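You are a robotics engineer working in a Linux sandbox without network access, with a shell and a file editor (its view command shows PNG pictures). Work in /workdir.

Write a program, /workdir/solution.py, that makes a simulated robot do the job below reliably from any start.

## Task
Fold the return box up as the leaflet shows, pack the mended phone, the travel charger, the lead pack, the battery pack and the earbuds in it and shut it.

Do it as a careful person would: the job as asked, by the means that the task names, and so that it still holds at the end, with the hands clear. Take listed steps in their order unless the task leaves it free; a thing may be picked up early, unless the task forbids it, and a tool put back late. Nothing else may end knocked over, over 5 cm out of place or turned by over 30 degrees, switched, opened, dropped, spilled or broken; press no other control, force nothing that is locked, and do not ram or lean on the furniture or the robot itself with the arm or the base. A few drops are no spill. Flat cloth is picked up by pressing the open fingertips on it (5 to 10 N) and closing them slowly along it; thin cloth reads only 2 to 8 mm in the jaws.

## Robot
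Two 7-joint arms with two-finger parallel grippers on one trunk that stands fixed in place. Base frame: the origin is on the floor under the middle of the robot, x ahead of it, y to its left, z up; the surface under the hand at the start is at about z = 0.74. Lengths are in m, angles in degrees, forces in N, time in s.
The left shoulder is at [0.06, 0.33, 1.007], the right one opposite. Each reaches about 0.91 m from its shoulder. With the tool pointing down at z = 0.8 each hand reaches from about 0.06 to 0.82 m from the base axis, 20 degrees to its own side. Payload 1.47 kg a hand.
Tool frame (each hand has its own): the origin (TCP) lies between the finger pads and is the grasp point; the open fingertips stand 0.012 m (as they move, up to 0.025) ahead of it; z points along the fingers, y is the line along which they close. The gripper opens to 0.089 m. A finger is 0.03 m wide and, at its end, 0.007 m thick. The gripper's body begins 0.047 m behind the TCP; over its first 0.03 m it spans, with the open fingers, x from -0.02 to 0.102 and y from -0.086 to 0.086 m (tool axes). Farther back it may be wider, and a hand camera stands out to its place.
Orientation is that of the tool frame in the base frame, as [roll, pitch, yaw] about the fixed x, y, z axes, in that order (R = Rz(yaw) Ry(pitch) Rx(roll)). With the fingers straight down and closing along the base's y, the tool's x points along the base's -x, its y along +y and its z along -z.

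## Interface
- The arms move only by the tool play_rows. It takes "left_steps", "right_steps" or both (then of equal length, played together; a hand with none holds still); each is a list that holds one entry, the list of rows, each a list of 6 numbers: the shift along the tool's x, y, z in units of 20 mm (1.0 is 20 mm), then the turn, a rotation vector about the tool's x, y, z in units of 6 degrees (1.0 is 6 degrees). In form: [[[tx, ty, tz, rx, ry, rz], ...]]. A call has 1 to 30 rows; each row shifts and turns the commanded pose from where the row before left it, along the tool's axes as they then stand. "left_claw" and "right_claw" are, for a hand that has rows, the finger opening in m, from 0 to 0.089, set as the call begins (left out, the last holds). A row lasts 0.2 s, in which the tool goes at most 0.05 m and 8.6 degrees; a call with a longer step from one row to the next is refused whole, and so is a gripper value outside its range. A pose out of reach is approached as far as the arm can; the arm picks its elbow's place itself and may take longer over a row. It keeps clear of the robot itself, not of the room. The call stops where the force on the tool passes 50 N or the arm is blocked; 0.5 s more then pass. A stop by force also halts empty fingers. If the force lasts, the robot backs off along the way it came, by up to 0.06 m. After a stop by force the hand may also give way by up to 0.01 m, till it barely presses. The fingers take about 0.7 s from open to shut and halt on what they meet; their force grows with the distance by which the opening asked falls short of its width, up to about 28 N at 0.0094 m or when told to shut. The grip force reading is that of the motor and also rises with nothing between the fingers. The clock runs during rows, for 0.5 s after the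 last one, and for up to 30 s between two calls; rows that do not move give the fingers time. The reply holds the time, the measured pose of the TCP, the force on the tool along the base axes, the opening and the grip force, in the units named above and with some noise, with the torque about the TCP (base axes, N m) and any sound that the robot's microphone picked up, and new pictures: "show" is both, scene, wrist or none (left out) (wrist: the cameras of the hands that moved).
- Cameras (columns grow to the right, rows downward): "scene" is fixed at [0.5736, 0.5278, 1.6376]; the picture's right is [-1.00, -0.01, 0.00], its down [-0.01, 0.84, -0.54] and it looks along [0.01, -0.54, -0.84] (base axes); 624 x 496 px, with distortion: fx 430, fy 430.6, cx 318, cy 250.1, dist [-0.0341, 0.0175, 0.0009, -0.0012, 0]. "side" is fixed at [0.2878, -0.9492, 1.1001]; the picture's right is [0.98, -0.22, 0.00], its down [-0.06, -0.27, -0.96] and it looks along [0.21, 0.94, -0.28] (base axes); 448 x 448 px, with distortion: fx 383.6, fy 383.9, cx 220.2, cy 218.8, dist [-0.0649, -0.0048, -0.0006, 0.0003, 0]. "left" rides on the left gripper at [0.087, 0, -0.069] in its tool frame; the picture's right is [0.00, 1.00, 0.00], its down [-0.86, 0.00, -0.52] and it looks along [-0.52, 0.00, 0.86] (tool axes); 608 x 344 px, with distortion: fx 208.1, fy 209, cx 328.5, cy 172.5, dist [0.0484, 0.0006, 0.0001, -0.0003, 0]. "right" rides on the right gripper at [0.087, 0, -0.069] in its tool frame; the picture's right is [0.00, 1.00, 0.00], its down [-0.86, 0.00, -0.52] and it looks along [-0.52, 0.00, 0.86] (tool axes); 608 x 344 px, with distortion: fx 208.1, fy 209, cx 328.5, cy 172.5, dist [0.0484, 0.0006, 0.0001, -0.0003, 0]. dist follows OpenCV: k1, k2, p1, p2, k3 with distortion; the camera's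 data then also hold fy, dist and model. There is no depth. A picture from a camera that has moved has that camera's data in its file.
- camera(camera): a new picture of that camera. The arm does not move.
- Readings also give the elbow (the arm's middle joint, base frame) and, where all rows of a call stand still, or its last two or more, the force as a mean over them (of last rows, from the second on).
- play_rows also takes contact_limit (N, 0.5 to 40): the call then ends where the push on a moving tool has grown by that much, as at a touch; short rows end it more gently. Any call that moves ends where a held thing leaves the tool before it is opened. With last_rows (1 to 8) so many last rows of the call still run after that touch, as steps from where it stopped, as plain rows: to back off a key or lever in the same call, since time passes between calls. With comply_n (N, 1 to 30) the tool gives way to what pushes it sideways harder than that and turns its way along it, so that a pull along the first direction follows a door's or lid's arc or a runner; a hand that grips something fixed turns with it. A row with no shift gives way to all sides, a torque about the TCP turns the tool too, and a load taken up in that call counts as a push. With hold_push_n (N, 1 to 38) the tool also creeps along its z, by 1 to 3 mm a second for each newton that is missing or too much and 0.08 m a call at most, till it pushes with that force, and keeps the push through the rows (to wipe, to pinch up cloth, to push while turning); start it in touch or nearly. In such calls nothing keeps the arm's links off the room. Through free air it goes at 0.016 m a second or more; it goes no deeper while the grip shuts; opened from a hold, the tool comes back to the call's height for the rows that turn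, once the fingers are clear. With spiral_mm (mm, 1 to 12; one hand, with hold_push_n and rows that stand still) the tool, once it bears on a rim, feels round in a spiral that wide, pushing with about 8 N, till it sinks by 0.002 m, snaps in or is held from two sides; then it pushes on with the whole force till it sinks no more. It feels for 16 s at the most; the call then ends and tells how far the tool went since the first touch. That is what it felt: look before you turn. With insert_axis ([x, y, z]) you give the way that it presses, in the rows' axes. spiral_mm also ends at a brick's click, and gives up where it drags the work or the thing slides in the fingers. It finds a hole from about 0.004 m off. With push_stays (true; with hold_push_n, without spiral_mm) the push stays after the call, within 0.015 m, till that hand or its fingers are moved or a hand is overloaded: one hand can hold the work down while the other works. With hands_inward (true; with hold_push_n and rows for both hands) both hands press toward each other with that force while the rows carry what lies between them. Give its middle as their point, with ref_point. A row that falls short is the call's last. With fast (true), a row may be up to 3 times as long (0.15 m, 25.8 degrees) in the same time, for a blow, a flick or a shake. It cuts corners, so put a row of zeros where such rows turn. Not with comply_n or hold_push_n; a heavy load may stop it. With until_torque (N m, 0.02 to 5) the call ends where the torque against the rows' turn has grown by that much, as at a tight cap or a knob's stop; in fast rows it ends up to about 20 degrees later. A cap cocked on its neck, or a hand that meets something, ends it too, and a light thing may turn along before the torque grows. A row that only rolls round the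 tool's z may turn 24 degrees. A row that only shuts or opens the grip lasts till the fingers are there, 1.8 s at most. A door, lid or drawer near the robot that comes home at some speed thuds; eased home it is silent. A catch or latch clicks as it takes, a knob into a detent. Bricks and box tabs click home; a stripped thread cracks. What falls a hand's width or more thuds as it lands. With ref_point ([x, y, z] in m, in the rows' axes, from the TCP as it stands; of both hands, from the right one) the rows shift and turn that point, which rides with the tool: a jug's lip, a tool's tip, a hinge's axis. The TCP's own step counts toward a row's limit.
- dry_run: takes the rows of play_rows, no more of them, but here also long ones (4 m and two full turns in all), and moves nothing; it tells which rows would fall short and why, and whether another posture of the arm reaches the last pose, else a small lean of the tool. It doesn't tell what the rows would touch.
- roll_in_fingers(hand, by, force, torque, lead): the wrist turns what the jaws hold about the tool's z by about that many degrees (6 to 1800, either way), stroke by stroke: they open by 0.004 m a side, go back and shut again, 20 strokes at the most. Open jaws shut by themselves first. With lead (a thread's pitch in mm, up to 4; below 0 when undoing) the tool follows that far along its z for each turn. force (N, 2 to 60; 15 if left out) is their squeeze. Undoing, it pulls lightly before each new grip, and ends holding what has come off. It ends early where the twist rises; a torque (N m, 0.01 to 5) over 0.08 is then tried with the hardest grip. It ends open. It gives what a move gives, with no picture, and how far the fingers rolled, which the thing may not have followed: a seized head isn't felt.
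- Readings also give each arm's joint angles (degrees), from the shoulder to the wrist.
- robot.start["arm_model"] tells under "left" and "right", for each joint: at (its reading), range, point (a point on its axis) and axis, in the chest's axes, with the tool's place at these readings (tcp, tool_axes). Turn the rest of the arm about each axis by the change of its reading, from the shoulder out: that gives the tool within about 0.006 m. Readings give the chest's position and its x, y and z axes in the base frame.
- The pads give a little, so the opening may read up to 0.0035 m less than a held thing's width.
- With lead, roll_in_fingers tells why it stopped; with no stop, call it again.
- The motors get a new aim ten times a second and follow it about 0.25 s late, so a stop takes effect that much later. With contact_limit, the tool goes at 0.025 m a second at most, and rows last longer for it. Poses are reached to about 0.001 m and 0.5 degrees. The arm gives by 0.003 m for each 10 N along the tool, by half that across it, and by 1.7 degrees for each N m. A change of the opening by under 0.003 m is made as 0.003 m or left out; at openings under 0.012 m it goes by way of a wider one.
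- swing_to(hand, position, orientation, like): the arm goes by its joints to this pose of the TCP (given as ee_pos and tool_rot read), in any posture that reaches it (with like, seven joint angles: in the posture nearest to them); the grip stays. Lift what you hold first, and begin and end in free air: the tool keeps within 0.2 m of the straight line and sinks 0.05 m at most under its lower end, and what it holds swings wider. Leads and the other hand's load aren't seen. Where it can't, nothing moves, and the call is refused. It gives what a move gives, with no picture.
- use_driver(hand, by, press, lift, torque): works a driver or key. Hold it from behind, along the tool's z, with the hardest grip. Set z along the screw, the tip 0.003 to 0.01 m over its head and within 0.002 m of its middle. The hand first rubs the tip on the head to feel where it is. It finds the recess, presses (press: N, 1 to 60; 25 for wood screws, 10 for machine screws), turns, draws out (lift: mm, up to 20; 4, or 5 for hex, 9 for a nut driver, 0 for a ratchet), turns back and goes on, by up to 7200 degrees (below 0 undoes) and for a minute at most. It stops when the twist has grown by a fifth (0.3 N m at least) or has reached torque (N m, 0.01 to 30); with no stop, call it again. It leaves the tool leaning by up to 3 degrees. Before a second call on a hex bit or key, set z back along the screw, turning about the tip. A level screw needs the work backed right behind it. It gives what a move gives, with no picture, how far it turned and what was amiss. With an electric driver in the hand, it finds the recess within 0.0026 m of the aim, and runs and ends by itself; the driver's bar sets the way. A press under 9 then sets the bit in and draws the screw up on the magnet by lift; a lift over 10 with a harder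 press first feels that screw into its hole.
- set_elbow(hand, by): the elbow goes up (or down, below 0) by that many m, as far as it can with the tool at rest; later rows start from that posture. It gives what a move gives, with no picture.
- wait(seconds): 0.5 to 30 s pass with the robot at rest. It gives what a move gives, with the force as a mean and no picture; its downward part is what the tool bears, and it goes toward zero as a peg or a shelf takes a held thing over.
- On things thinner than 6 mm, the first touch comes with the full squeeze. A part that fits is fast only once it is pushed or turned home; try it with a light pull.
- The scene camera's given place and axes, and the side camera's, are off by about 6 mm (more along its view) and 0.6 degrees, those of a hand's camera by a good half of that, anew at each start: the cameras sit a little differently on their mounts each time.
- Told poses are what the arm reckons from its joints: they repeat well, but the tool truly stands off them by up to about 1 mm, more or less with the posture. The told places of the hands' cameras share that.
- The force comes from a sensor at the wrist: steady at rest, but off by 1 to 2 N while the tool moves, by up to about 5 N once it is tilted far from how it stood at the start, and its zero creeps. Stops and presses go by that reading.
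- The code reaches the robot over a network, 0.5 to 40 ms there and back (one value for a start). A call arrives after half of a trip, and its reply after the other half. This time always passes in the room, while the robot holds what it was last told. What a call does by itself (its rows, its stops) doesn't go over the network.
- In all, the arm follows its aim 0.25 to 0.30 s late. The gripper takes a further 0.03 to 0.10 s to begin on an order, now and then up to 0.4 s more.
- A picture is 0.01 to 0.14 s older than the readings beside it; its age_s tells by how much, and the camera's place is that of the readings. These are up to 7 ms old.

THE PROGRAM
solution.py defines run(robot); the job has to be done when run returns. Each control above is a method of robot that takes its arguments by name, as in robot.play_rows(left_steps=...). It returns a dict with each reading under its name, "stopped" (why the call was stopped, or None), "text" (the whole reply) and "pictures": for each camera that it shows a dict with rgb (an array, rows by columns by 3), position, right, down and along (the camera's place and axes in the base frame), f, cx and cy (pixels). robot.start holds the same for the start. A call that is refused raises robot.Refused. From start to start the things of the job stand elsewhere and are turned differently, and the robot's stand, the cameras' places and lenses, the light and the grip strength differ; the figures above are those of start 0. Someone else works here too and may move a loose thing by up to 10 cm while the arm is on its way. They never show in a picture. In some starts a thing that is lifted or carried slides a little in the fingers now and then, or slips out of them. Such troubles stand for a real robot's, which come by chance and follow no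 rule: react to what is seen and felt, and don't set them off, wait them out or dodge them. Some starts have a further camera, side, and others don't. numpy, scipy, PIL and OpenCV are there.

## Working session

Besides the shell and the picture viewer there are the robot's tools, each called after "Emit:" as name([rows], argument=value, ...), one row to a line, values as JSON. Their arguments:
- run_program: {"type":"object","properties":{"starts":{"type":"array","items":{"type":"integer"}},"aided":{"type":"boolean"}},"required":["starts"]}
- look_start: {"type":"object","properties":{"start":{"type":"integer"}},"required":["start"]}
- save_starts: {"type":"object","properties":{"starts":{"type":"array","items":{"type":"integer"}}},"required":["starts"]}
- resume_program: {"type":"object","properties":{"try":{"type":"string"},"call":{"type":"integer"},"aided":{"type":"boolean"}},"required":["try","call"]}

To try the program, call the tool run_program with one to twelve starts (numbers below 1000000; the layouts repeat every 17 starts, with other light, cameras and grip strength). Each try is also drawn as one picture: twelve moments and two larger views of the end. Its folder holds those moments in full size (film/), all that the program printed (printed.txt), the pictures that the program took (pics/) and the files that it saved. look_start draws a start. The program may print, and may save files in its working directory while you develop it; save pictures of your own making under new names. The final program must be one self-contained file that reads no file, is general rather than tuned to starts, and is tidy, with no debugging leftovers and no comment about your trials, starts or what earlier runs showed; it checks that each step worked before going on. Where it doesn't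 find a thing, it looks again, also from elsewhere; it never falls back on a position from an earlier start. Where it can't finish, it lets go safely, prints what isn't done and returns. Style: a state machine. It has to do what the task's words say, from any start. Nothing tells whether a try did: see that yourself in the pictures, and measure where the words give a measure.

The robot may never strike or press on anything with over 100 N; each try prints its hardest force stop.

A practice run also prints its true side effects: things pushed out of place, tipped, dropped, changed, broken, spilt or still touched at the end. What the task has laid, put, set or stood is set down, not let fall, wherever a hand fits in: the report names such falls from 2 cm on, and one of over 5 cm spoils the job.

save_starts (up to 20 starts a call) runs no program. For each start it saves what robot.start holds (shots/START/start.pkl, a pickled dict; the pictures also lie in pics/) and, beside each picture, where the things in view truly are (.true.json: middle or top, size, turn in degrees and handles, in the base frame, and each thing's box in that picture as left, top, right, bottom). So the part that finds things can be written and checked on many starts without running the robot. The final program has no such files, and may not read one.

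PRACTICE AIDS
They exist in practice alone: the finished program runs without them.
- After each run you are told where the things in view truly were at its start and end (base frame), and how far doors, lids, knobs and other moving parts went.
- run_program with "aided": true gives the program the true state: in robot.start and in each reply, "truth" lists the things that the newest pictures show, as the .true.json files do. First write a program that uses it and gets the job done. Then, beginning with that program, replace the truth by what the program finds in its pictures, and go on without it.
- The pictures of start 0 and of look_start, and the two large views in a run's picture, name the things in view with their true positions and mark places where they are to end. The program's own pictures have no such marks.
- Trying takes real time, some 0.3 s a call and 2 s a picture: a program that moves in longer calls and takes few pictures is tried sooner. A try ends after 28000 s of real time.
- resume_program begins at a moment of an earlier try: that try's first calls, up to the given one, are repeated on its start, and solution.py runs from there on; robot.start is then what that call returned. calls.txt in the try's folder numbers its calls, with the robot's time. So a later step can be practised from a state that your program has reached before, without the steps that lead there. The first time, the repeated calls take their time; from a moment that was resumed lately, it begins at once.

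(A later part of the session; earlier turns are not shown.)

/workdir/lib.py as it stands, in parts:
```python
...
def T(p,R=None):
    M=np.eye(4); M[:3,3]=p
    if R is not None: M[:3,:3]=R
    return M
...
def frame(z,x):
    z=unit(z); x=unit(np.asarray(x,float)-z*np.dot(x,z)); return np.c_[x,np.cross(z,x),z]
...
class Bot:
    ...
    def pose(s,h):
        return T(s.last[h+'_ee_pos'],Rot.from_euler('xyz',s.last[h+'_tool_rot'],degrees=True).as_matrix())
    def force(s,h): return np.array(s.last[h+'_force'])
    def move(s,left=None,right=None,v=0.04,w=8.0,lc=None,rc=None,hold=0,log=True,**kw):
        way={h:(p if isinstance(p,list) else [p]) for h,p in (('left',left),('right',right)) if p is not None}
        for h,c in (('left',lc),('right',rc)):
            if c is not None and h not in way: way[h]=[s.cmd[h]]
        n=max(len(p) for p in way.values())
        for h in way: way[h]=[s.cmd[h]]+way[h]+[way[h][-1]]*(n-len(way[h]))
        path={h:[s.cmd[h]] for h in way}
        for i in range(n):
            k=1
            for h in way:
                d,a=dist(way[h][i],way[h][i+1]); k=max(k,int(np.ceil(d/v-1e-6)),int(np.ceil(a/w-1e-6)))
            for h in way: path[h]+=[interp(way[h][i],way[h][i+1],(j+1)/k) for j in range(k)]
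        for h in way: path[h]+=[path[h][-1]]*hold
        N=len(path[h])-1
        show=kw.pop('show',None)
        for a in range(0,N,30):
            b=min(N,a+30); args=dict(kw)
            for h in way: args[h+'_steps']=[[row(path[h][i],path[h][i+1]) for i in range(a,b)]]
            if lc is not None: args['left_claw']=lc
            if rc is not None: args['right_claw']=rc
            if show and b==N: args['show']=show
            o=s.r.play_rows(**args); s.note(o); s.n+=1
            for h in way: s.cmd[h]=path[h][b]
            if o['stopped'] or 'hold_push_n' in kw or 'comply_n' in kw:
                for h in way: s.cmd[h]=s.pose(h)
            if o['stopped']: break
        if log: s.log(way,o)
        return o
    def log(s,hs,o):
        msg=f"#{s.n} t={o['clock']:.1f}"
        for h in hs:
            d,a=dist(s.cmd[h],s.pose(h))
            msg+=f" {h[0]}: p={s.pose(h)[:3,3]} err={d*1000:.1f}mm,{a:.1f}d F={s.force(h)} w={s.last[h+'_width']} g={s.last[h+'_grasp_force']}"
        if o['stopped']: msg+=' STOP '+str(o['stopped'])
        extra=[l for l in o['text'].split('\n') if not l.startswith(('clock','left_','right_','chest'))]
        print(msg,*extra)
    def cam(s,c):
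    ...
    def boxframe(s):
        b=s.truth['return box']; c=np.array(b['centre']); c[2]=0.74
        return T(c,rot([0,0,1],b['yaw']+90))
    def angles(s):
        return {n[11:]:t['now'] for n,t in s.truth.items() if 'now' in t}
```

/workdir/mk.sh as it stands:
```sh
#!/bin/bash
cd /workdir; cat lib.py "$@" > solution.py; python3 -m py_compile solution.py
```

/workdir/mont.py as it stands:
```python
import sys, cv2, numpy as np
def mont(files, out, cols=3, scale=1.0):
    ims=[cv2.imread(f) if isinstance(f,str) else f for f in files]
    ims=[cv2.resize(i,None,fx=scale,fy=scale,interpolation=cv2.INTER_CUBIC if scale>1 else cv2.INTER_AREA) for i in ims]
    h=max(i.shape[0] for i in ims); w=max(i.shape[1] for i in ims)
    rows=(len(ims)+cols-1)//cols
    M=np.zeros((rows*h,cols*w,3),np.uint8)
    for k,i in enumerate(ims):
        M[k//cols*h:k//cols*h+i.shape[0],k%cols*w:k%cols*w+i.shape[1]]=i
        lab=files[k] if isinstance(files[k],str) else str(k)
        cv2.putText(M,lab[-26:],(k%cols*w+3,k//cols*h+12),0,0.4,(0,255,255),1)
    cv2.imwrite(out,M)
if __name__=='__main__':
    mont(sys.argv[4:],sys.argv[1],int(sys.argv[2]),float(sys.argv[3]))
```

View /workdir/v/a.png

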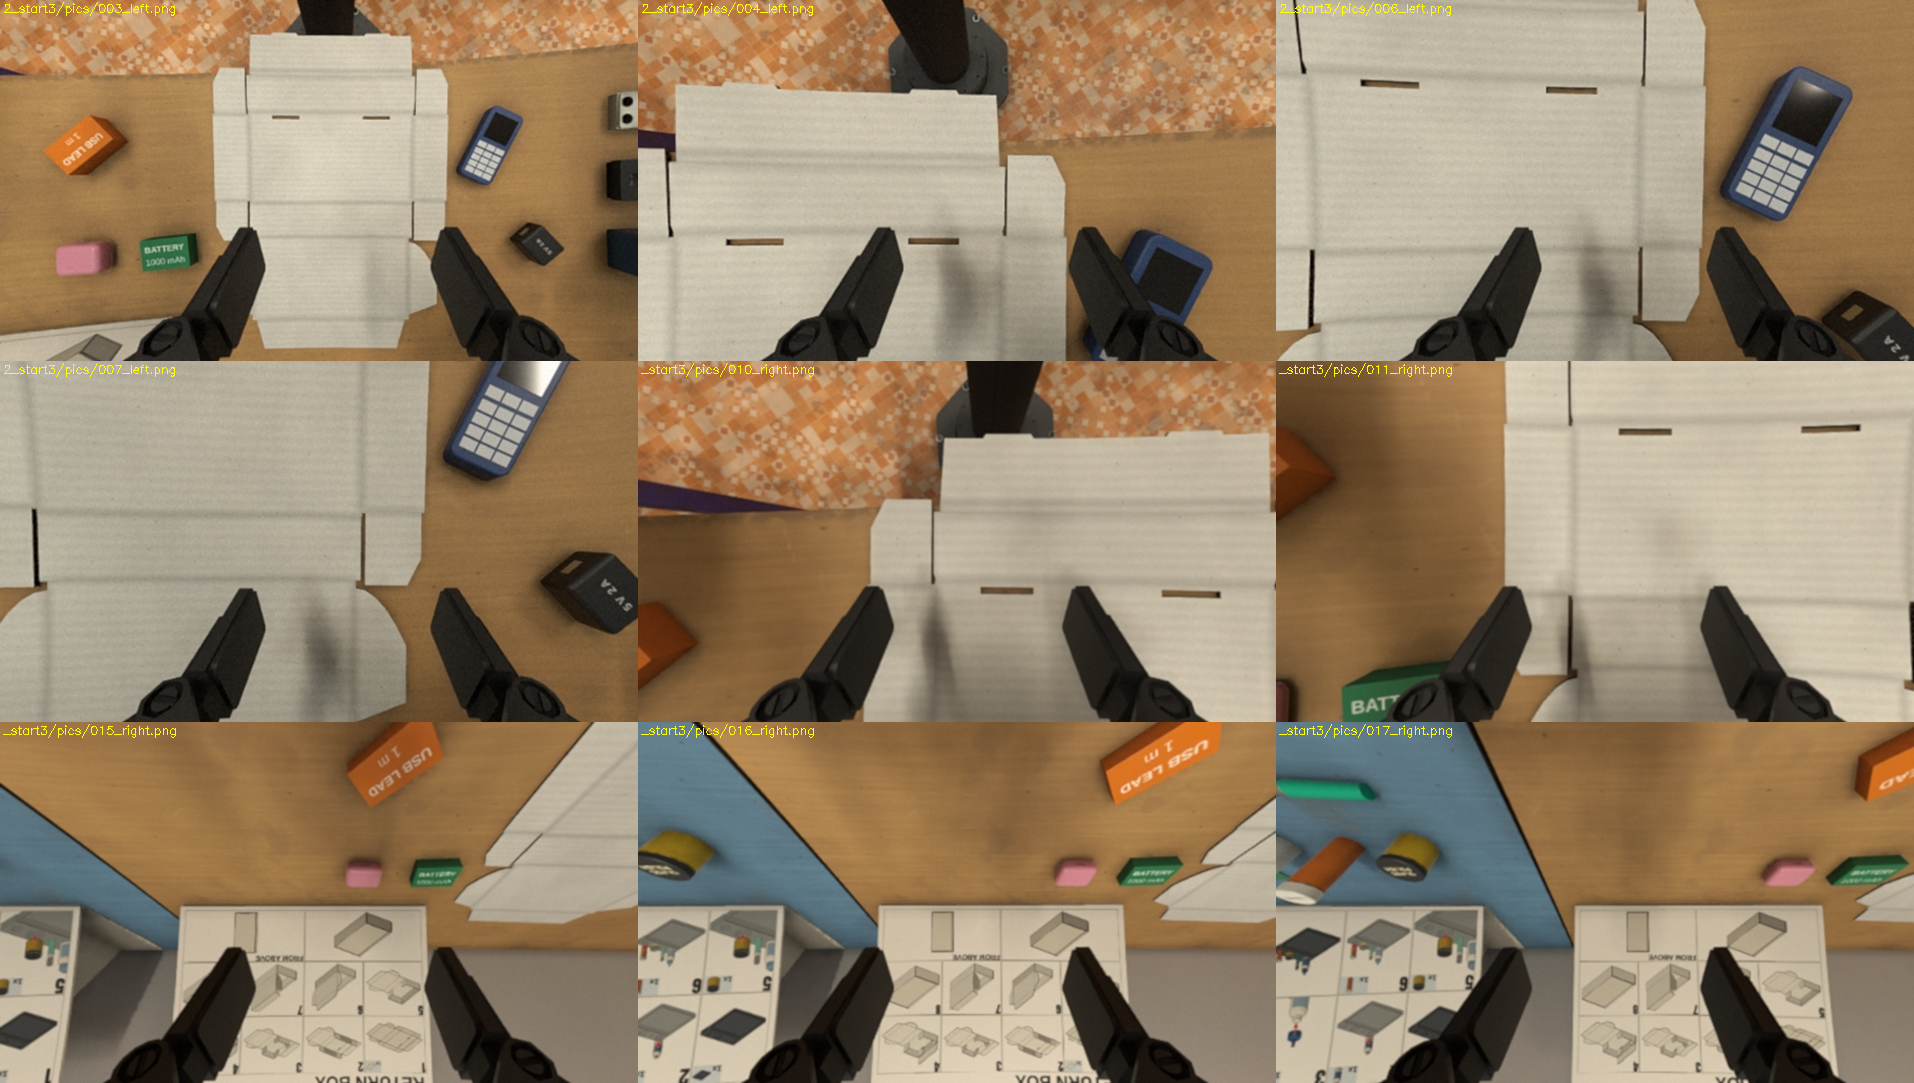

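View /workdir/v/b.png

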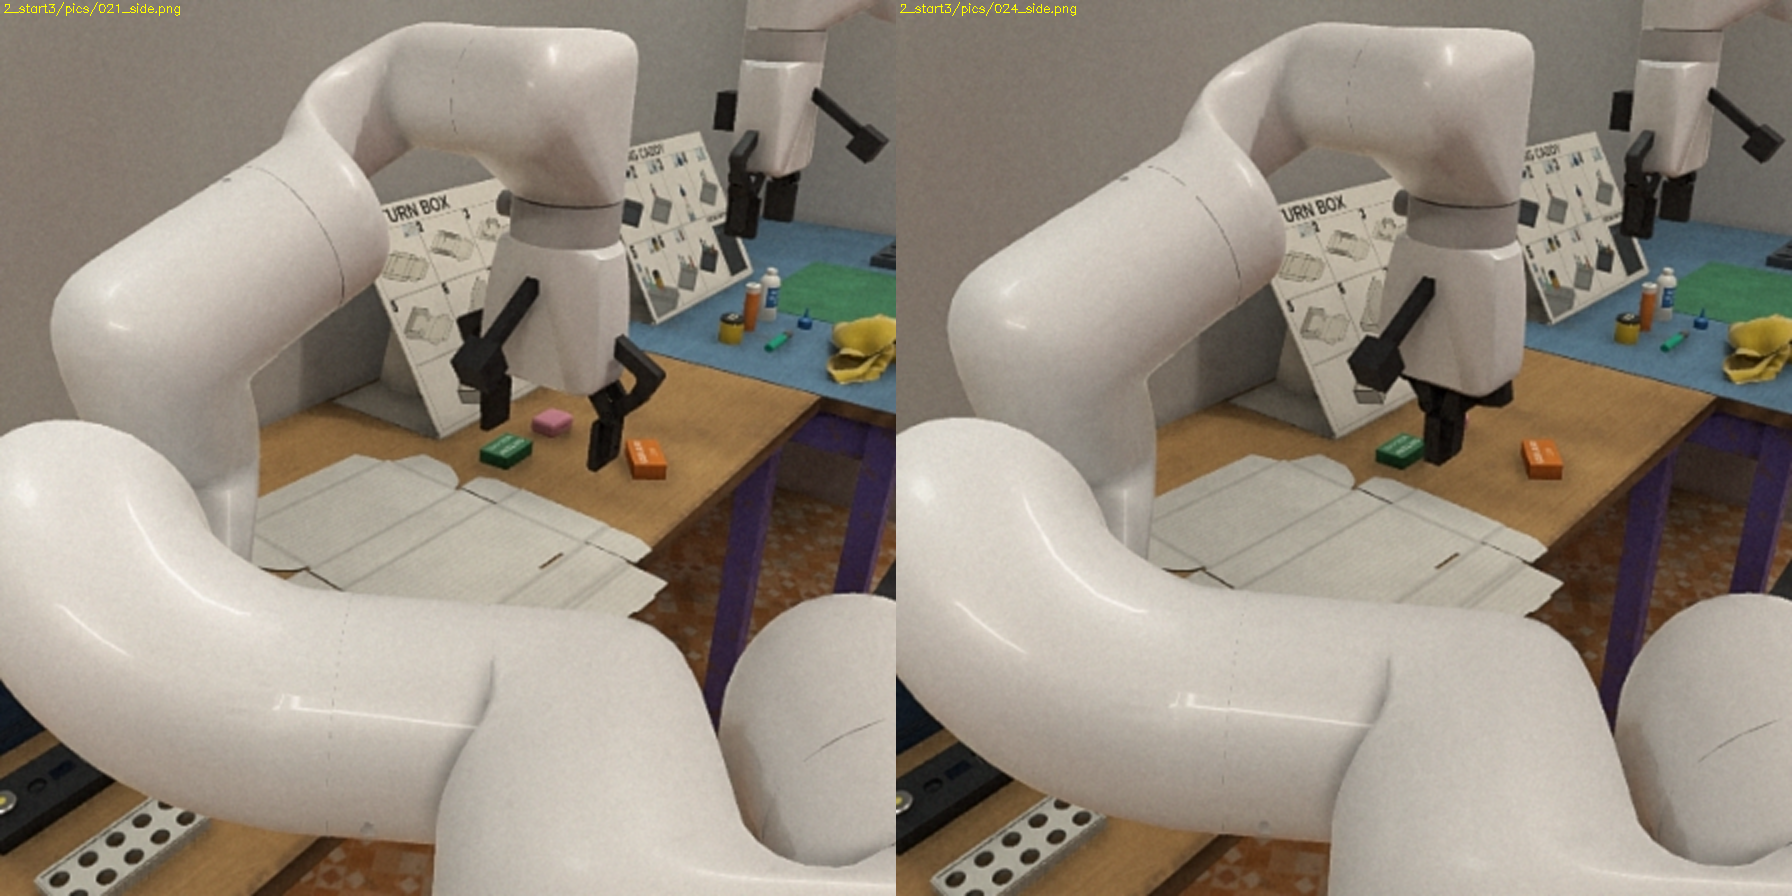

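```bash
cd /workdir; python3 - <<'E'
import re
s=open('lib.py').read()
s=s.replace("""            if o['stopped'] or 'hold_push_n' in kw or 'comply_n' in kw:""","""            if o['stopped'] or 'hold_push_n' in kw or 'comply_n' in kw or 'out of reach' in o['text']:""")
s=s.replace("""if not l.startswith(('clock','left_','right_','chest'))]""","""if not l.startswith(('clock','left_','right_','chest','left joints allow','right joints allow'))]""")
s+='''
def tipz(w): return 0.120098-0.15+np.sqrt(0.055**2-(w/2-0.009)**2)
def at(B,p,R,off):
    """tool pose (base) with tool point off at box point p, R in box axes"""
    Rb=B[:3,:3]@R
    return T((B@np.r_[p,1])[:3]-Rb@np.asarray(off,float),Rb)
'''
open('lib.py','w').write(s)
E
cat > exp/e2.py <<'E'
def run(robot):
    b=Bot(robot)
    B=b.boxframe()
    tip=[0,0,tipz(0)]
    RL=frame([0,-0.3,-1],[0,1,0])
    RL=frame([0,-0.3,-1],[-1,0,0])
    RR=frame([0,0,-1],[0,-1,0])
    e=[-0.015,0,tipz(0)]
    b.move(left=at(B,[0,0.04,0.05],RL,tip),right=at(B,[0,-0.17,0.05],RR,e),lc=0,rc=0,show='both')
    b.move(left=at(B,[0,0.04,0.012],RL,tip),right=at(B,[0,-0.17,0.01],RR,e))
    b.move(left=at(B,[0,0.04,-0.005],RL,tip),contact_limit=3,v=0.002)
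    print(np.linalg.inv(B)@b.pose('left')@np.r_[tip,1])
    b.move(right=at(B,[0,-0.17,-0.005],RR,e),contact_limit=2,v=0.002)
    print(np.linalg.inv(B)@b.pose('right')@np.r_[e,1])
    b.move(right=b.cmd['right'],hold=2)
    b.move(left=b.cmd['left'],hold=4,hold_push_n=12,push_stays=True)
    b.move(right=at(B,[0,-0.165,0.0007],RR,e))
    def rep(): 
        a=b.angles(); print('    ',(np.linalg.inv(B)@b.pose('right')@np.r_[e,1])[:3],{k:v for k,v in a.items() if abs(v)>0.5},b.truth['return box']['centre'],b.truth['return box']['yaw'],b.force('left'))
    rep()
    for v in (-0.161,-0.160,-0.159,-0.158,-0.157):
        b.move(right=at(B,[0,v,0.0007],RR,e),hold=2); rep()
    for a in (3,6,10,15,20,30,40):
        r=0.0455
        b.move(right=at(B,[0,-0.1115-r*np.cos(np.radians(a)),0.0007+r*np.sin(np.radians(a))],RR,e),hold=2,v=0.003,show='both' if a in (15,40) else 'none'); rep()
E
./mk.sh exp/e2.py
```

```text
(no output)
```

Emit:
run_program(starts=[3], aided=true)

```text
start 3: the program ran to its end; ended at 43 s after 21 calls; force stops 0; side effects: px box is still touched; picture: runs/003_start3/film.png
truly, at the start (base frame, m): return box middle [0.49, 0.008, 0.741], turned -93.0 degrees; mended phone middle [0.486, 0.217, 0.748], turned 61.0 degrees; return box inside top [0.491, 0.008, 0.743], turned -93.0 degrees; travel charger middle [0.617, 0.27, 0.751], turned -141.0 degrees; lead pack middle [0.46, -0.296, 0.75], turned -52.0 degrees; battery pack middle [0.602, -0.211, 0.748], turned 92.0 degrees; earbuds middle [0.601, -0.31, 0.751], turned -92.0 degrees; return box left front ear middle [0.41, 0.148, 0.741], turned to -0.0 degrees (shut 90.0, open 0.0); return box left side middle [0.498, 0.143, 0.741], turned to 0.0 degrees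 (shut 90.0, open 0.0); return box front wall middle [0.405, 0.013, 0.741], turned to -0.0 degrees (shut 90.0, open 0.0); return box right front ear middle [0.395, -0.122, 0.741], turned to -0.0 degrees (shut 90.0, open 0.0); return box wall top middle [0.378, 0.014, 0.741], turned to -0.0 degrees (shut 90.0, open 0.0); return box right side middle [0.482, -0.127, 0.741], turned to 0.0 degrees (shut 90.0, open 0.0); return box left back ear middle [0.582, 0.138, 0.741], turned to 0.0 degrees (shut 90.0, open 0.0); return box inner wall middle [0.351, 0.016, 0.741], turned to -0.0 degrees (shut 90.0, open 0.0); return box back wall middle [0.575, 0.003, 0.741], turned to -0.0 degrees (shut 90.0, open 0.0)
truly, at the end (base frame, m): return box middle [0.491, 0.007, 0.741], turned -93.0 degrees; mended phone middle [0.486, 0.217, 0.748], turned 61.0 degrees; return box inside top [0.493, 0.006, 0.743], turned -93.0 degrees; travel charger middle [0.617, 0.27, 0.751], turned -141.0 degrees; lead pack middle [0.46, -0.296, 0.75], turned -52.0 degrees; battery pack middle [0.602, -0.211, 0.748], turned 92.0 degrees; earbuds middle [0.601, -0.31, 0.751], turned -92.0 degrees; return box left side middle [0.499, 0.141, 0.742], turned to 0.0 degrees (shut 90.0, open 0.0); return box right side middle [0.483, -0.128, 0.742], turned to 0.0 degrees (shut 90.0, open 0.0); return box back wall middle [0.576, 0.002, 0.741], turned to 0.0 degrees (shut 90.0, open 0.0); return box front wall middle [0.406, 0.011, 0.741], turned to 0.0 degrees (shut 90.0, open 0.0); return box right front ear middle [0.396, -0.123, 0.742], turned to 0.0 degrees (shut 90.0, open 0.0); return box left back ear middle [0.583, 0.136, 0.742], turned to 0.0 degrees (shut 90.0, open 0.0); return box wall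 top middle [0.379, 0.013, 0.742], turned to -0.0 degrees (shut 90.0, open 0.0); return box left front ear middle [0.412, 0.146, 0.742], turned to -0.0 degrees (shut 90.0, open 0.0); return box right back ear middle [0.568, -0.133, 0.742], turned to 0.0 degrees (shut 90.0, open 0.0)
truly, parts that move: return box left front ear turns from 90 (shut) to 0 (open) degrees: -0 at the start, -0 to -0 on the way, -0 at the end; return box left side turns from 90 (shut) to 0 (open) degrees: 0 at the start, 0 to 0 on the way, 0 at the end; return box front wall turns from 90 (shut) to 0 (open) degrees: -0 at the start, -0 to -0 on the way, 0 at the end; return box right front ear turns from 90 (shut) to 0 (open) degrees: -0 at the start, -0 to -0 on the way, 0 at the end; return box wall top turns from 90 (shut) to 0 (open) degrees: -0 at the start, -0 to -0 on the way, -0 at the end; return box right side turns from 90 (shut) to 0 (open) degrees: 0 at the start, 0 to 0 on the way, 0 at the end; return box left back ear turns from 90 (shut) to 0 (open) degrees: 0 at the start, 0 to 0 on the way, 0 at the end; return box inner wall turns from 90 (shut) to 0 (open) degrees: -0 at the start, -0 to -0 on the way, -0 at the end
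0042 1.    ]
#6 t=23.7 r: p=[ 0.455  -0.2189  0.7713] err=50.6mm,25.7d F=[0.1 0.2 0.1] w=0.0 g=12.5
[-0.0199 -0.2154  0.006   1.    ]
#7 t=25.0 r: p=[ 0.455  -0.2188  0.7713] err=50.5mm,25.7d F=[ 0.1 -0.1  0.1] w=0.0 g=11.9
#8 t=26.6 l: p=[0.4948 0.0533 0.7667] err=0.0mm,0.0d F=[-2.6  3.5 11.7] w=0.0 g=17.2
#9 t=27.4 r: p=[ 0.4583 -0.2122  0.7776] err=47.9mm,25.5d F=[ 0.3  0.  -0.2] w=0.0 g=12.2
     [-0.0169 -0.2085  0.0124] {} [0.491, 0.007, 0.741] -93.0 [-3.1  3.8 12.3]
#10 t=28.6 r: p=[ 0.4597 -0.2088  0.7768] err=47.6mm,25.2d F=[ 0.  -0.1  0. ] w=0.0 g=12.1
     [-0.0158 -0.205   0.0115] {} [0.491, 0.007, 0.741] -93.0 [-2.6  3.3 11.6]
#11 t=29.8 r: p=[ 0.4609 -0.2079  0.7767] err=47.2mm,25.2d F=[0.1 0.  0.1] w=0.0 g=11.9
     [-0.0146 -0.204   0.0115] {} [0.491, 0.007, 0.741] -93.0 [-2.7  3.3 11.6]
#12 t=30.9 r: p=[ 0.4609 -0.207   0.7769] err=47.3mm,25.2d F=[ 0.  -0.1  0. ] w=0.0 g=12.2
     [-0.0147 -0.2031  0.0117] {} [0.491, 0.007, 0.741] -93.0 [-2.5  3.3 11.4]
#13 t=32.1 r: p=[ 0.4613 -0.206   0.777 ] err=47.2mm,25.2d F=[0.1 0.  0. ] w=0.0 g=12.3
     [-0.0143 -0.2021  0.0118] {} [0.491, 0.007, 0.741] -93.0 [-2.4  3.3 11.4]
#14 t=33.3 r: p=[ 0.4622 -0.2052  0.7772] err=47.1mm,25.2d F=[ 0.2  0.1 -0.1] w=0.0 g=11.9
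     [-0.0135 -0.2013  0.012 ] {} [0.491, 0.007, 0.741] -93.0 [-2.5  3.2 11.3]
#15 t=34.5 r: p=[ 0.4619 -0.2053  0.7794] err=47.3mm,25.2d F=[ 0.1  0.  -0.1] w=0.0 g=11.9
     [-0.0138 -0.2014  0.0142] {} [0.491, 0.007, 0.741] -93.0 [-2.4  3.2 11.5]
#16 t=35.6 r: p=[ 0.462  -0.2054  0.7813] err=47.4mm,25.2d F=[0.2 0.  0. ] w=0.0 g=11.9
     [-0.0137 -0.2015  0.0161] {} [0.491, 0.007, 0.741] -93.0 [-2.3  3.  11.3]
#17 t=37.0 r: p=[ 0.4628 -0.2046  0.7846] err=46.8mm,25.2d F=[0.  0.1 0. ] w=0.0 g=11.9
     [-0.0129 -0.2006  0.0194] {} [0.491, 0.007, 0.741] -93.0 [-2.4  3.  11.3]
#18 t=38.4 r: p=[ 0.4639 -0.2037  0.788 ] err=46.3mm,25.2d F=[ 0.   0.1 -0.1] w=0.0 g=11.6
     [-0.0119 -0.1997  0.0228] {} [0.491, 0.007, 0.741] -93.0 [-2.2  2.9 11.2]
#19 t=39.8 r: p=[ 0.4648 -0.2028  0.7916] err=46.2mm,25.2d F=[0.2 0.1 0. ] w=0.0 g=12.1
     [-0.011  -0.1987  0.0264] {} [0.491, 0.007, 0.741] -93.0 [-2.2  2.9 11.2]
#20 t=41.4 r: p=[ 0.4672 -0.2001  0.7987] err=46.0mm,25.2d F=[0.2 0.1 0. ] w=0.0 g=12.0
     [-0.0087 -0.1959  0.0335] {} [0.491, 0.007, 0.741] -93.0 [-2.1  2.8 11.1]
#21 t=43.0 r: p=[ 0.4701 -0.1962  0.8044] err=45.7mm,25.2d F=[ 0.   0.2 -0.1] w=0.0 g=12.6
     [-0.0061 -0.1919  0.0392] {} [0.491, 0.007, 0.741] -93.0 [-2.   2.7 11.1]
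```

```bash
cd /workdir; head -14 runs/003_start3/printed.txt; python3 mont.py v/a.png 2 1 runs/003_start3/pics/001*.png
```

```text
#1 t=2.6 l: p=[0.4846 0.0662 0.8547] err=0.0mm,0.0d F=[-0.3 -0.2  0. ] w=0.0 g=17.2 r: p=[ 0.467  -0.1811  0.8661] err=0.0mm,0.0d F=[ 0.  -0.2 -0.2] w=0.0 g=11.9 right hand out of reach, approached as far as the arm can: row 9 (row 9: joint 7 at its end (1 is at the shoulder); short by 0.008 m and 3.0 degrees)
#2 t=3.4 l: p=[0.4872 0.0626 0.8288] err=0.0mm,0.0d F=[ 0.   0.  -0.2] w=0.0 g=16.6 r: p=[ 0.4671 -0.1814  0.8645] err=0.0mm,0.0d F=[ 0.   0.  -0.1] w=0.0 g=12.2 right hand out of reach, approached as far as the arm can: row 1 (row 1: joint 7 at its end (1 is at the shoulder); short by 0.029 m and 6.0 degrees)
#4 t=11.6 l: p=[0.4934 0.0544 0.7676] err=0.0mm,0.0d F=[-0.3 -0.4  0.6] w=0.0 g=17.2 STOP stopped in row 5 (left hand): the force on the tool changed by as much as was asked; the commanded pose now lies on the row's line, as far along as the tool got stopped in row 5 (left hand): the force on the tool changed by as much as was asked; the commanded pose now lies on the row's line, as far along as the tool got
[0.0009 0.0396 0.0042 1.    ]
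#6 t=23.7 r: p=[ 0.455  -0.2189  0.7713] err=50.6mm,25.7d F=[0.1 0.2 0.1] w=0.0 g=12.5
[-0.0199 -0.2154  0.006   1.    ]
#7 t=25.0 r: p=[ 0.455  -0.2188  0.7713] err=50.5mm,25.7d F=[ 0.1 -0.1  0.1] w=0.0 g=11.9
#8 t=26.6 l: p=[0.4948 0.0533 0.7667] err=0.0mm,0.0d F=[-2.6  3.5 11.7] w=0.0 g=17.2
#9 t=27.4 r: p=[ 0.4583 -0.2122  0.7776] err=47.9mm,25.5d F=[ 0.3  0.  -0.2] w=0.0 g=12.2
     [-0.0169 -0.2085  0.0124] {} [0.491, 0.007, 0.741] -93.0 [-3.1  3.8 12.3]
#10 t=28.6 r: p=[ 0.4597 -0.2088  0.7768] err=47.6mm,25.2d F=[ 0.  -0.1  0. ] w=0.0 g=12.1
     [-0.0158 -0.205   0.0115] {} [0.491, 0.007, 0.741] -93.0 [-2.6  3.3 11.6]
#11 t=29.8 r: p=[ 0.4609 -0.2079  0.7767] err=47.2mm,25.2d F=[0.1 0.  0.1] w=0.0 g=11.9
     [-0.0146 -0.204   0.0115] {} [0.491, 0.007, 0.741] -93.0 [-2.7  3.3 11.6]
```

View /workdir/runs/003_start3/film.png

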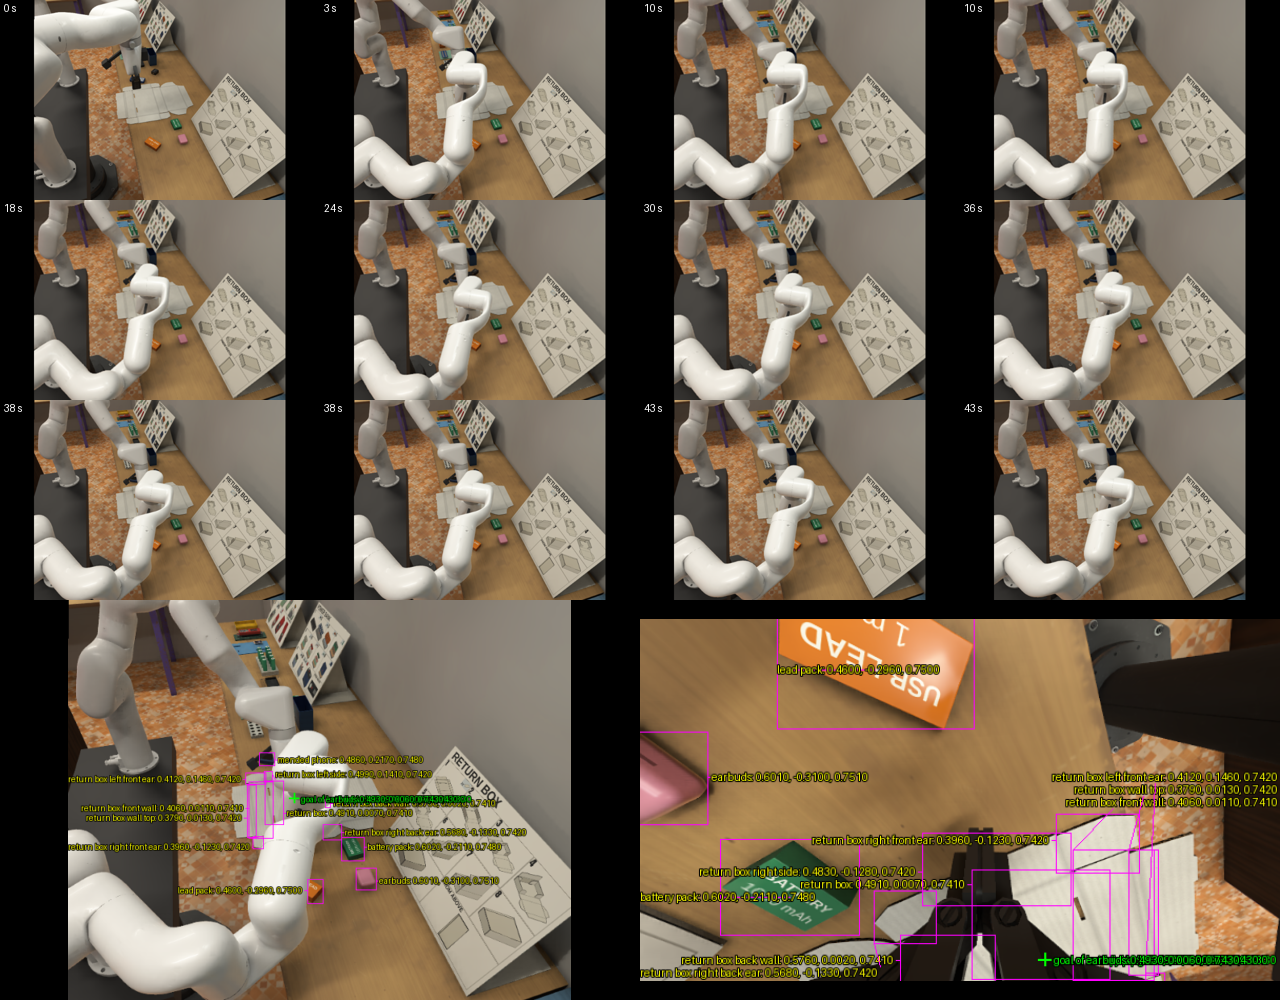

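```bash
cd /workdir; python3 - <<'E'
s=open('lib.py').read()
s=s.replace("""            if o['stopped'] or 'hold_push_n' in kw or 'comply_n' in kw or 'out of reach' in o['text']:
                for h in way: s.cmd[h]=s.pose(h)
""","""            if 'out of reach' in o['text']:
                s.log(way,o); raise RuntimeError('reach')
            if o['stopped'] or 'hold_push_n' in kw or 'comply_n' in kw:
                for h in way: s.cmd[h]=s.pose(h)
""")
s=s.replace("""        if o['stopped']: msg+=' STOP '+str(o['stopped'])
""","")
s=s.replace("print(msg,*extra)","print(msg,*[e[:150] for e in extra])")
open('lib.py','w').write(s)
E
cat > exp/e2.py <<'E'
def run(robot):
    b=Bot(robot)
    B=b.boxframe()
    yaw=b.truth['return box']['yaw']
    tip=[0,0,tipz(0)]
    RL=frame([0,-0.25,-1],[-1,0.3,0]); RL=frame([0,-0.25,-1],[-1,-0.1,0])
    if yaw==-93:   # shut, back of the finger, leaning out
        RR=frame([0,0.15,-1],[-1,0,0]); w=0; e=[0,0.007,tipz(0)]; z0=0.0028
    else:          # shut, narrow side, upright
        RR=frame([0,0,-1],[0,1,0]); w=0; e=[0.015,0,tipz(0)]; z0=0.0007
    b.move(left=at(B,[0,0.075,0.05],RL,tip),right=at(B,[0,-0.168,0.05],RR,e),lc=0,rc=w)
    b.move(left=at(B,[0,0.075,0.008],RL,tip),right=at(B,[0,-0.168,0.007],RR,e))
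    b.move(left=at(B,[0,0.075,0.000],RL,tip),hold=2,v=0.002)
    b.move(right=at(B,[0,-0.168,-0.005],RR,e),contact_limit=2,v=0.002)
    print(np.linalg.inv(B)@b.pose('right')@np.r_[e,1])
    b.move(right=at(B,[0,-0.165,z0],RR,e),show='wrist')
    def rep(): 
        a=b.angles(); print('    ',(np.linalg.inv(B)@b.pose('right')@np.r_[e,1])[:3],{k:v for k,v in a.items() if abs(v)>0.5},b.truth['return box']['centre'],b.truth['return box']['yaw'],b.force('left'))
    rep()
    for v in (-0.160,-0.1585,-0.157):
        b.move(right=at(B,[0,v,z0],RR,e)); rep()
    for a in (3,6,10,20,30,40):
        r=0.0455
        b.move(right=at(B,[0,-0.1115-r*np.cos(np.radians(a)),z0+r*np.sin(np.radians(a))],RR,e),v=0.003,show='wrist' if a in (20,) else 'none'); rep()
E
./mk.sh exp/e2.py
```

```text
(no output)
```

Emit:
run_program(starts=[3,15], aided=true)

```text
start 3: the program ran to its end; ended at 16 s after 14 calls; force stops 0; side effects: px box is still touched; picture: runs/004_start3/film.png
truly, at the start (base frame, m): return box middle [0.49, 0.008, 0.741], turned -93.0 degrees; mended phone middle [0.486, 0.217, 0.748], turned 61.0 degrees; return box inside top [0.491, 0.008, 0.743], turned -93.0 degrees; travel charger middle [0.617, 0.27, 0.751], turned -141.0 degrees; lead pack middle [0.46, -0.296, 0.75], turned -52.0 degrees; battery pack middle [0.602, -0.211, 0.748], turned 92.0 degrees; earbuds middle [0.601, -0.31, 0.751], turned -92.0 degrees; return box left front ear middle [0.41, 0.148, 0.741], turned to -0.0 degrees (shut 90.0, open 0.0); return box left side middle [0.498, 0.143, 0.741], turned to 0.0 degrees (shut 90.0, open 0.0); return box front wall middle [0.405, 0.013, 0.741], turned to -0.0 degrees (shut 90.0, open 0.0); return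 box right front ear middle [0.395, -0.122, 0.741], turned to -0.0 degrees (shut 90.0, open 0.0); return box wall top middle [0.378, 0.014, 0.741], turned to -0.0 degrees (shut 90.0, open 0.0); return box right side middle [0.482, -0.127, 0.741], turned to 0.0 degrees (shut 90.0, open 0.0); return box left back ear middle [0.582, 0.138, 0.741], turned to 0.0 degrees (shut 90.0, open 0.0); return box inner wall middle [0.351, 0.016, 0.741], turned to -0.0 degrees (shut 90.0, open 0.0); return box back wall middle [0.575, 0.003, 0.741], turned to -0.0 degrees (shut 90.0, open 0.0)
truly, at the end (base frame, m): return box middle [0.49, 0.008, 0.741], turned -93.0 degrees; mended phone middle [0.486, 0.217, 0.748], turned 61.0 degrees; return box inside top [0.492, 0.008, 0.743], turned -93.0 degrees; travel charger middle [0.617, 0.27, 0.751], turned -141.0 degrees; lead pack middle [0.46, -0.296, 0.75], turned -52.0 degrees; battery pack middle [0.602, -0.211, 0.748], turned 92.0 degrees; earbuds middle [0.601, -0.31, 0.751], turned -92.0 degrees; return box right side middle [0.482, -0.127, 0.741], turned to 0.0 degrees (shut 90.0, open 0.0); return box left side middle [0.498, 0.143, 0.742], turned to 0.0 degrees (shut 90.0, open 0.0); return box right back ear middle [0.567, -0.132, 0.742], turned to 0.0 degrees (shut 90.0, open 0.0); return box left back ear middle [0.583, 0.138, 0.742], turned to 0.0 degrees (shut 90.0, open 0.0); return box right front ear middle [0.395, -0.122, 0.742], turned to -0.0 degrees (shut 90.0, open 0.0); return box left front ear middle [0.411, 0.148, 0.742], turned to -0.0 degrees (shut 90.0, open 0.0); return box front wall middle [0.405, 0.013, 0.742], turned to -0.0 degrees (shut 90.0, open 0.0); return box back wall middle [0.575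, 0.003, 0.741], turned to 0.0 degrees (shut 90.0, open 0.0); return box wall top middle [0.378, 0.014, 0.742], turned to -0.0 degrees (shut 90.0, open 0.0)
truly, parts that move: return box left front ear turns from 90 (shut) to 0 (open) degrees: -0 at the start, -0 to -0 on the way, -0 at the end; return box left side turns from 90 (shut) to 0 (open) degrees: 0 at the start, 0 to 0 on the way, 0 at the end; return box front wall turns from 90 (shut) to 0 (open) degrees: -0 at the start, -0 to -0 on the way, -0 at the end; return box right front ear turns from 90 (shut) to 0 (open) degrees: -0 at the start, -0 to -0 on the way, -0 at the end; return box wall top turns from 90 (shut) to 0 (open) degrees: -0 at the start, -0 to -0 on the way, -0 at the end; return box right side turns from 90 (shut) to 0 (open) degrees: 0 at the start, 0 to 0 on the way, 0 at the end; return box left back ear turns from 90 (shut) to 0 (open) degrees: 0 at the start, 0 to 0 on the way, 0 at the end; return box inner wall turns from 90 (shut) to 0 (open) degrees: -0 at the start, -0 to -0 on the way, -0 at the end
#1 t=2.2 l: p=[0.4944 0.0891 0.8126] err=1.1mm,0.2d F=[ 0.1 -0.3  0. ] w=0.0 g=17.2 r: p=[ 0.4809 -0.1706  0.8128] err=0.5mm,0.2d F=[0.2 0.  0.1] w=0.0 g=11.9
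#2 t=3.1 l: p=[0.4948 0.0883 0.7713] err=0.8mm,0.2d F=[ 0.  -0.1 -0.1] w=0.0 g=16.9 r: p=[ 0.4805 -0.1698  0.7698] err=0.6mm,0.1d F=[ 0.5  0.1 -0.5] w=0.0 g=12.1
#3 t=4.9 l: p=[0.4946 0.0887 0.7668] err=3.2mm,0.2d F=[-3.   1.3  7.2] w=0.0 g=17.2
#4 t=6.4 r: p=[ 0.4805 -0.1706  0.7647] err=0.0mm,0.0d F=[0.1 0.  0. ] w=0.0 g=11.8 stopped in row 5 (right hand): the force on the tool changed by as much as was asked; the commanded pose now lies on the row's line, as far along as t
[-0.0002 -0.1683  0.0016  1.    ]
#5 t=7.2 r: p=[ 0.4812 -0.1672  0.7661] err=0.5mm,0.1d F=[0.1 0.  0. ] w=0.0 g=12.2
     [ 0.0003 -0.1649  0.003 ] {} [0.49, 0.008, 0.741] -93.0 [-0.3 -0.2  1.7]
#6 t=8.0 r: p=[ 0.4817 -0.1618  0.7661] err=0.8mm,0.0d F=[ 0.1 -0.2  0. ] w=0.0 g=12.1
     [ 0.0006 -0.1595  0.003 ] {} [0.49, 0.008, 0.741] -93.0 [-0.4 -0.2  1.7]
#7 t=8.8 r: p=[ 0.4806 -0.1605  0.766 ] err=0.6mm,0.1d F=[ 0.1  0.  -0.1] w=0.0 g=12.2
     [-0.0006 -0.1582  0.0029] {} [0.49, 0.008, 0.741] -93.0 [-0.2 -0.1  1.8]
#8 t=9.5 r: p=[ 0.4811 -0.1595  0.7663] err=0.5mm,0.0d F=[ 0.2  0.  -0.1] w=0.0 g=11.6
     [-0.0001 -0.1572  0.0032] {} [0.49, 0.008, 0.741] -93.0 [-0.4 -0.2  1.9]
#9 t=10.3 r: p=[ 0.4812 -0.1586  0.7684] err=0.7mm,0.1d F=[0.1 0.  0. ] w=0.0 g=12.1
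     [-0.0001 -0.1563  0.0053] {} [0.49, 0.008, 0.741] -93.0 [-0.2 -0.2  1.7]
#10 t=11.1 r: p=[ 0.481  -0.1587  0.7702] err=0.6mm,0.1d F=[ 0.2  0.  -0.1] w=0.0 g=12.1
     [-0.0003 -0.1564  0.0071] {} [0.49, 0.008, 0.741] -93.0 [-0.2 -0.2  1.6]
#11 t=12.1 r: p=[ 0.4811 -0.1586  0.7736] err=0.2mm,0.0d F=[0.2 0.1 0. ] w=0.0 g=11.4
     [-0.0002 -0.1563  0.0105] {} [0.49, 0.008, 0.741] -93.0 [-0.5 -0.1  1.8]
#12 t=13.3 r: p=[ 0.4812 -0.1563  0.7815] err=0.3mm,0.0d F=[ 0.1 -0.1  0.1] w=0.0 g=11.8
     [-0.0002 -0.154   0.0184] {} [0.49, 0.008, 0.741] -93.0 [ 0.  -0.2  1.8]
#13 t=14.4 r: p=[ 0.4817 -0.1526  0.7883] err=0.7mm,0.0d F=[0.1 0.1 0. ] w=0.0 g=11.8
     [ 0.0001 -0.1503  0.0252] {} [0.49, 0.008, 0.741] -93.0 [-0.3 -0.1  1.8]
#14 t=15.6 r: p=[ 0.4811 -0.148   0.7951] err=1.0mm,0.1d F=[ 0.2  0.  -0.1] w=0.0 g=12.4
     [-0.0008 -0.1457  0.032 ] {} [0.49, 0.008, 0.741] -93.0 [-0.1 -0.1  1.8]

start 15: the program ran to its end; ended at 16 s after 14 calls; force stops 0; side effects: px box is still touched; picture: runs/004_start15/film.png
truly, at the start (base frame, m): return box middle [0.513, 0.022, 0.741], turned -104.0 degrees; mended phone middle [0.46, 0.274, 0.748], turned 76.0 degrees; return box inside top [0.515, 0.021, 0.743], turned -104.0 degrees; travel charger middle [0.59, 0.218, 0.751], turned 82.0 degrees; lead pack middle [0.48, -0.278, 0.75], turned -96.0 degrees; battery pack middle [0.609, -0.32, 0.748], turned -118.0 degrees; earbuds middle [0.558, -0.21, 0.751], turned 178.0 degrees; return box right back ear middle [0.562, -0.13, 0.741], turned to 0.0 degrees (shut 90.0, open 0.0); return box right side middle [0.48, -0.109, 0.741], turned to 0.0 degrees (shut 90.0, open 0.0); return box left front ear middle [0.462, 0.174, 0.741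], turned to -0.0 degrees (shut 90.0, open 0.0); return box right lid wing middle [0.645, -0.141, 0.741], turned to 0.0 degrees (shut 90.0, open 0.0); return box right front ear middle [0.395, -0.087, 0.741], turned to -0.0 degrees (shut 90.0, open 0.0); return box left side middle [0.547, 0.153, 0.741], turned to 0.0 degrees (shut 90.0, open 0.0); return box inner wall middle [0.379, 0.056, 0.741], turned to -0.0 degrees (shut 90.0, open 0.0); return box wall top middle [0.405, 0.05, 0.741], turned to -0.0 degrees (shut 90.0, open 0.0); return box front wall middle [0.431, 0.043, 0.741], turned to -0.0 degrees (shut 90.0, open 0.0)
truly, at the end (base frame, m): return box middle [0.514, 0.022, 0.741], turned -105.0 degrees; mended phone middle [0.46, 0.274, 0.748], turned 76.0 degrees; return box inside top [0.515, 0.022, 0.743], turned -105.0 degrees; travel charger middle [0.59, 0.218, 0.751], turned 82.0 degrees; lead pack middle [0.48, -0.278, 0.75], turned -96.0 degrees; battery pack middle [0.609, -0.32, 0.748], turned -118.0 degrees; earbuds middle [0.558, -0.21, 0.751], turned 178.0 degrees; return box right side middle [0.48, -0.108, 0.742], turned to 1.0 degrees (shut 90.0, open 0.0); return box left side middle [0.548, 0.153, 0.742], turned to 0.2 degrees (shut 90.0, open 0.0); return box right back ear middle [0.562, -0.13, 0.742], turned to 0.0 degrees (shut 90.0, open 0.0); return box left back ear middle [0.63, 0.132, 0.742], turned to 0.0 degrees (shut 90.0, open 0.0); return box left front ear middle [0.463, 0.175, 0.742], turned to 0.0 degrees (shut 90.0, open 0.0); return box right front ear middle [0.395, -0.086, 0.742], turned to 0.0 degrees (shut 90.0, open 0.0); return box front wall middle [0.431, 0.044, 0.742], turned to -0.0 degrees (shut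 90.0, open 0.0); return box back wall middle [0.596, 0.001, 0.742], turned to 0.0 degrees (shut 90.0, open 0.0); return box wall top middle [0.405, 0.051, 0.742], turned to -0.0 degrees (shut 90.0, open 0.0)
truly, parts that move: return box right back ear turns from 90 (shut) to 0 (open) degrees: 0 at the start, 0 to 0 on the way, 0 at the end; return box right side turns from 90 (shut) to 0 (open) degrees: 0 at the start, 0 to 1.2 on the way, 1 at the end; return box left front ear turns from 90 (shut) to 0 (open) degrees: -0 at the start, -0 to -0 on the way, 0 at the end; return box right lid wing turns from 90 (shut) to 0 (open) degrees: 0 at the start, 0 to 0 on the way, 0 at the end; return box right front ear turns from 90 (shut) to 0 (open) degrees: -0 at the start, -0 to -0 on the way, 0 at the end; return box left side turns from 90 (shut) to 0 (open) degrees: 0 at the start, 0 to 0.2 on the way, 0.2 at the end; return box inner wall turns from 90 (shut) to 0 (open) degrees: -0 at the start, -0 to -0 on the way, -0 at the end; return box wall top turns from 90 (shut) to 0 (open) degrees: -0 at the start, -0 to -0 on the way, -0 at the end
#1 t=3.4 l: p=[0.5327 0.1007 0.8137] err=0.2mm,0.1d F=[0.1 0.1 0.3] w=0.0 g=20.3 r: p=[ 0.4685 -0.1564  0.8143] err=0.9mm,0.3d F=[ 0.2  0.6 -0.1] w=0.0 g=22.4
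#2 t=4.4 l: p=[0.5328 0.1013 0.7714] err=0.9mm,0.1d F=[ 0.   0.  -0.1] w=0.0 g=20.2 r: p=[ 0.4679 -0.1561  0.7712] err=1.0mm,0.3d F=[-0.2  0.4  0.2] w=0.0 g=22.6
#3 t=6.2 l: p=[0.5332 0.1009 0.7671] err=3.5mm,0.1d F=[-2.2  1.   6.9] w=0.0 g=20.2
#4 t=7.8 r: p=[ 0.4678 -0.1562  0.7642] err=0.0mm,0.0d F=[-0.2  0.   1. ] w=0.0 g=22.6 stopped in row 6 (right hand): the force on the tool changed by as much as was asked; the commanded pose now lies on the row's line, as far along as t
[-0.0009 -0.1688 -0.0001  1.    ]
#5 t=8.5 r: p=[ 0.4697 -0.152   0.7652] err=0.7mm,0.5d F=[0.3 0.5 0.3] w=0.0 g=22.8
     [ 0.0001 -0.1645  0.0007] {} [0.514, 0.021, 0.741] -104.0 [0.  0.  1.6]
#6 t=9.2 r: p=[ 0.4713 -0.1478  0.7654] err=0.7mm,0.5d F=[-0.4  0.3  0.2] w=0.0 g=23.0
     [ 0.0006 -0.1601  0.0009] {} [0.514, 0.021, 0.741] -104.0 [-0.3  0.   1.4]
#7 t=10.0 r: p=[ 0.4712 -0.1463  0.7654] err=0.4mm,0.5d F=[-0.1  0.4  0.3] w=0.0 g=22.9
     [ 0.0001 -0.1586  0.0009] {} [0.514, 0.021, 0.741] -104.0 [ 0.  -0.2  1.6]
#8 t=10.7 r: p=[ 0.4715 -0.1449  0.7654] err=0.4mm,0.5d F=[-0.6 -1.3  1.2] w=0.0 g=22.8
     [ 0.0001 -0.1572  0.0009] {} [0.514, 0.022, 0.741] -105.0 [0.3 0.5 1.5]
#9 t=11.4 r: p=[ 0.4713 -0.1447  0.7676] err=0.2mm,0.5d F=[-0.1 -0.3 -0.1] w=0.0 g=22.2
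     [-0.0001 -0.157   0.0031] {'right side': 1.2} [0.514, 0.022, 0.741] -105.0 [0.4 1.  1.5]
#10 t=12.1 r: p=[ 0.4721 -0.1435  0.7698] err=1.3mm,0.5d F=[-0.1  0.2  0. ] w=0.0 g=22.7
     [ 0.0003 -0.1556  0.0053] {'right side': 1.0} [0.514, 0.022, 0.741] -105.0 [0.6 0.7 1.7]
#11 t=13.0 r: p=[ 0.4717 -0.144   0.7728] err=0.3mm,0.4d F=[ 0.1  0.2 -0.1] w=0.0 g=22.3
     [ 0.0001 -0.1562  0.0083] {'right side': 1.0} [0.514, 0.022, 0.741] -105.0 [0.3 0.8 1.8]
#12 t=14.2 r: p=[ 0.4727 -0.1421  0.7812] err=0.9mm,0.5d F=[-0.1  0.  -0.2] w=0.0 g=22.9
     [ 0.0006 -0.1542  0.0167] {'right side': 1.0} [0.514, 0.022, 0.741] -105.0 [0.1 0.4 1.6]
#13 t=15.3 r: p=[ 0.4732 -0.1385  0.7882] err=0.7mm,0.5d F=[0.1 0.1 0.1] w=0.0 g=22.7
     [ 0.0002 -0.1505  0.0237] {'right side': 1.0} [0.514, 0.022, 0.741] -105.0 [0.  0.7 1.5]
#14 t=16.4 r: p=[ 0.4743 -0.134   0.7947] err=0.8mm,0.4d F=[0.  0.5 0. ] w=0.0 g=22.5
     [ 0.0002 -0.1459  0.0302] {'right side': 1.0} [0.514, 0.022, 0.741] -105.0 [0.5 0.5 1.3]
```

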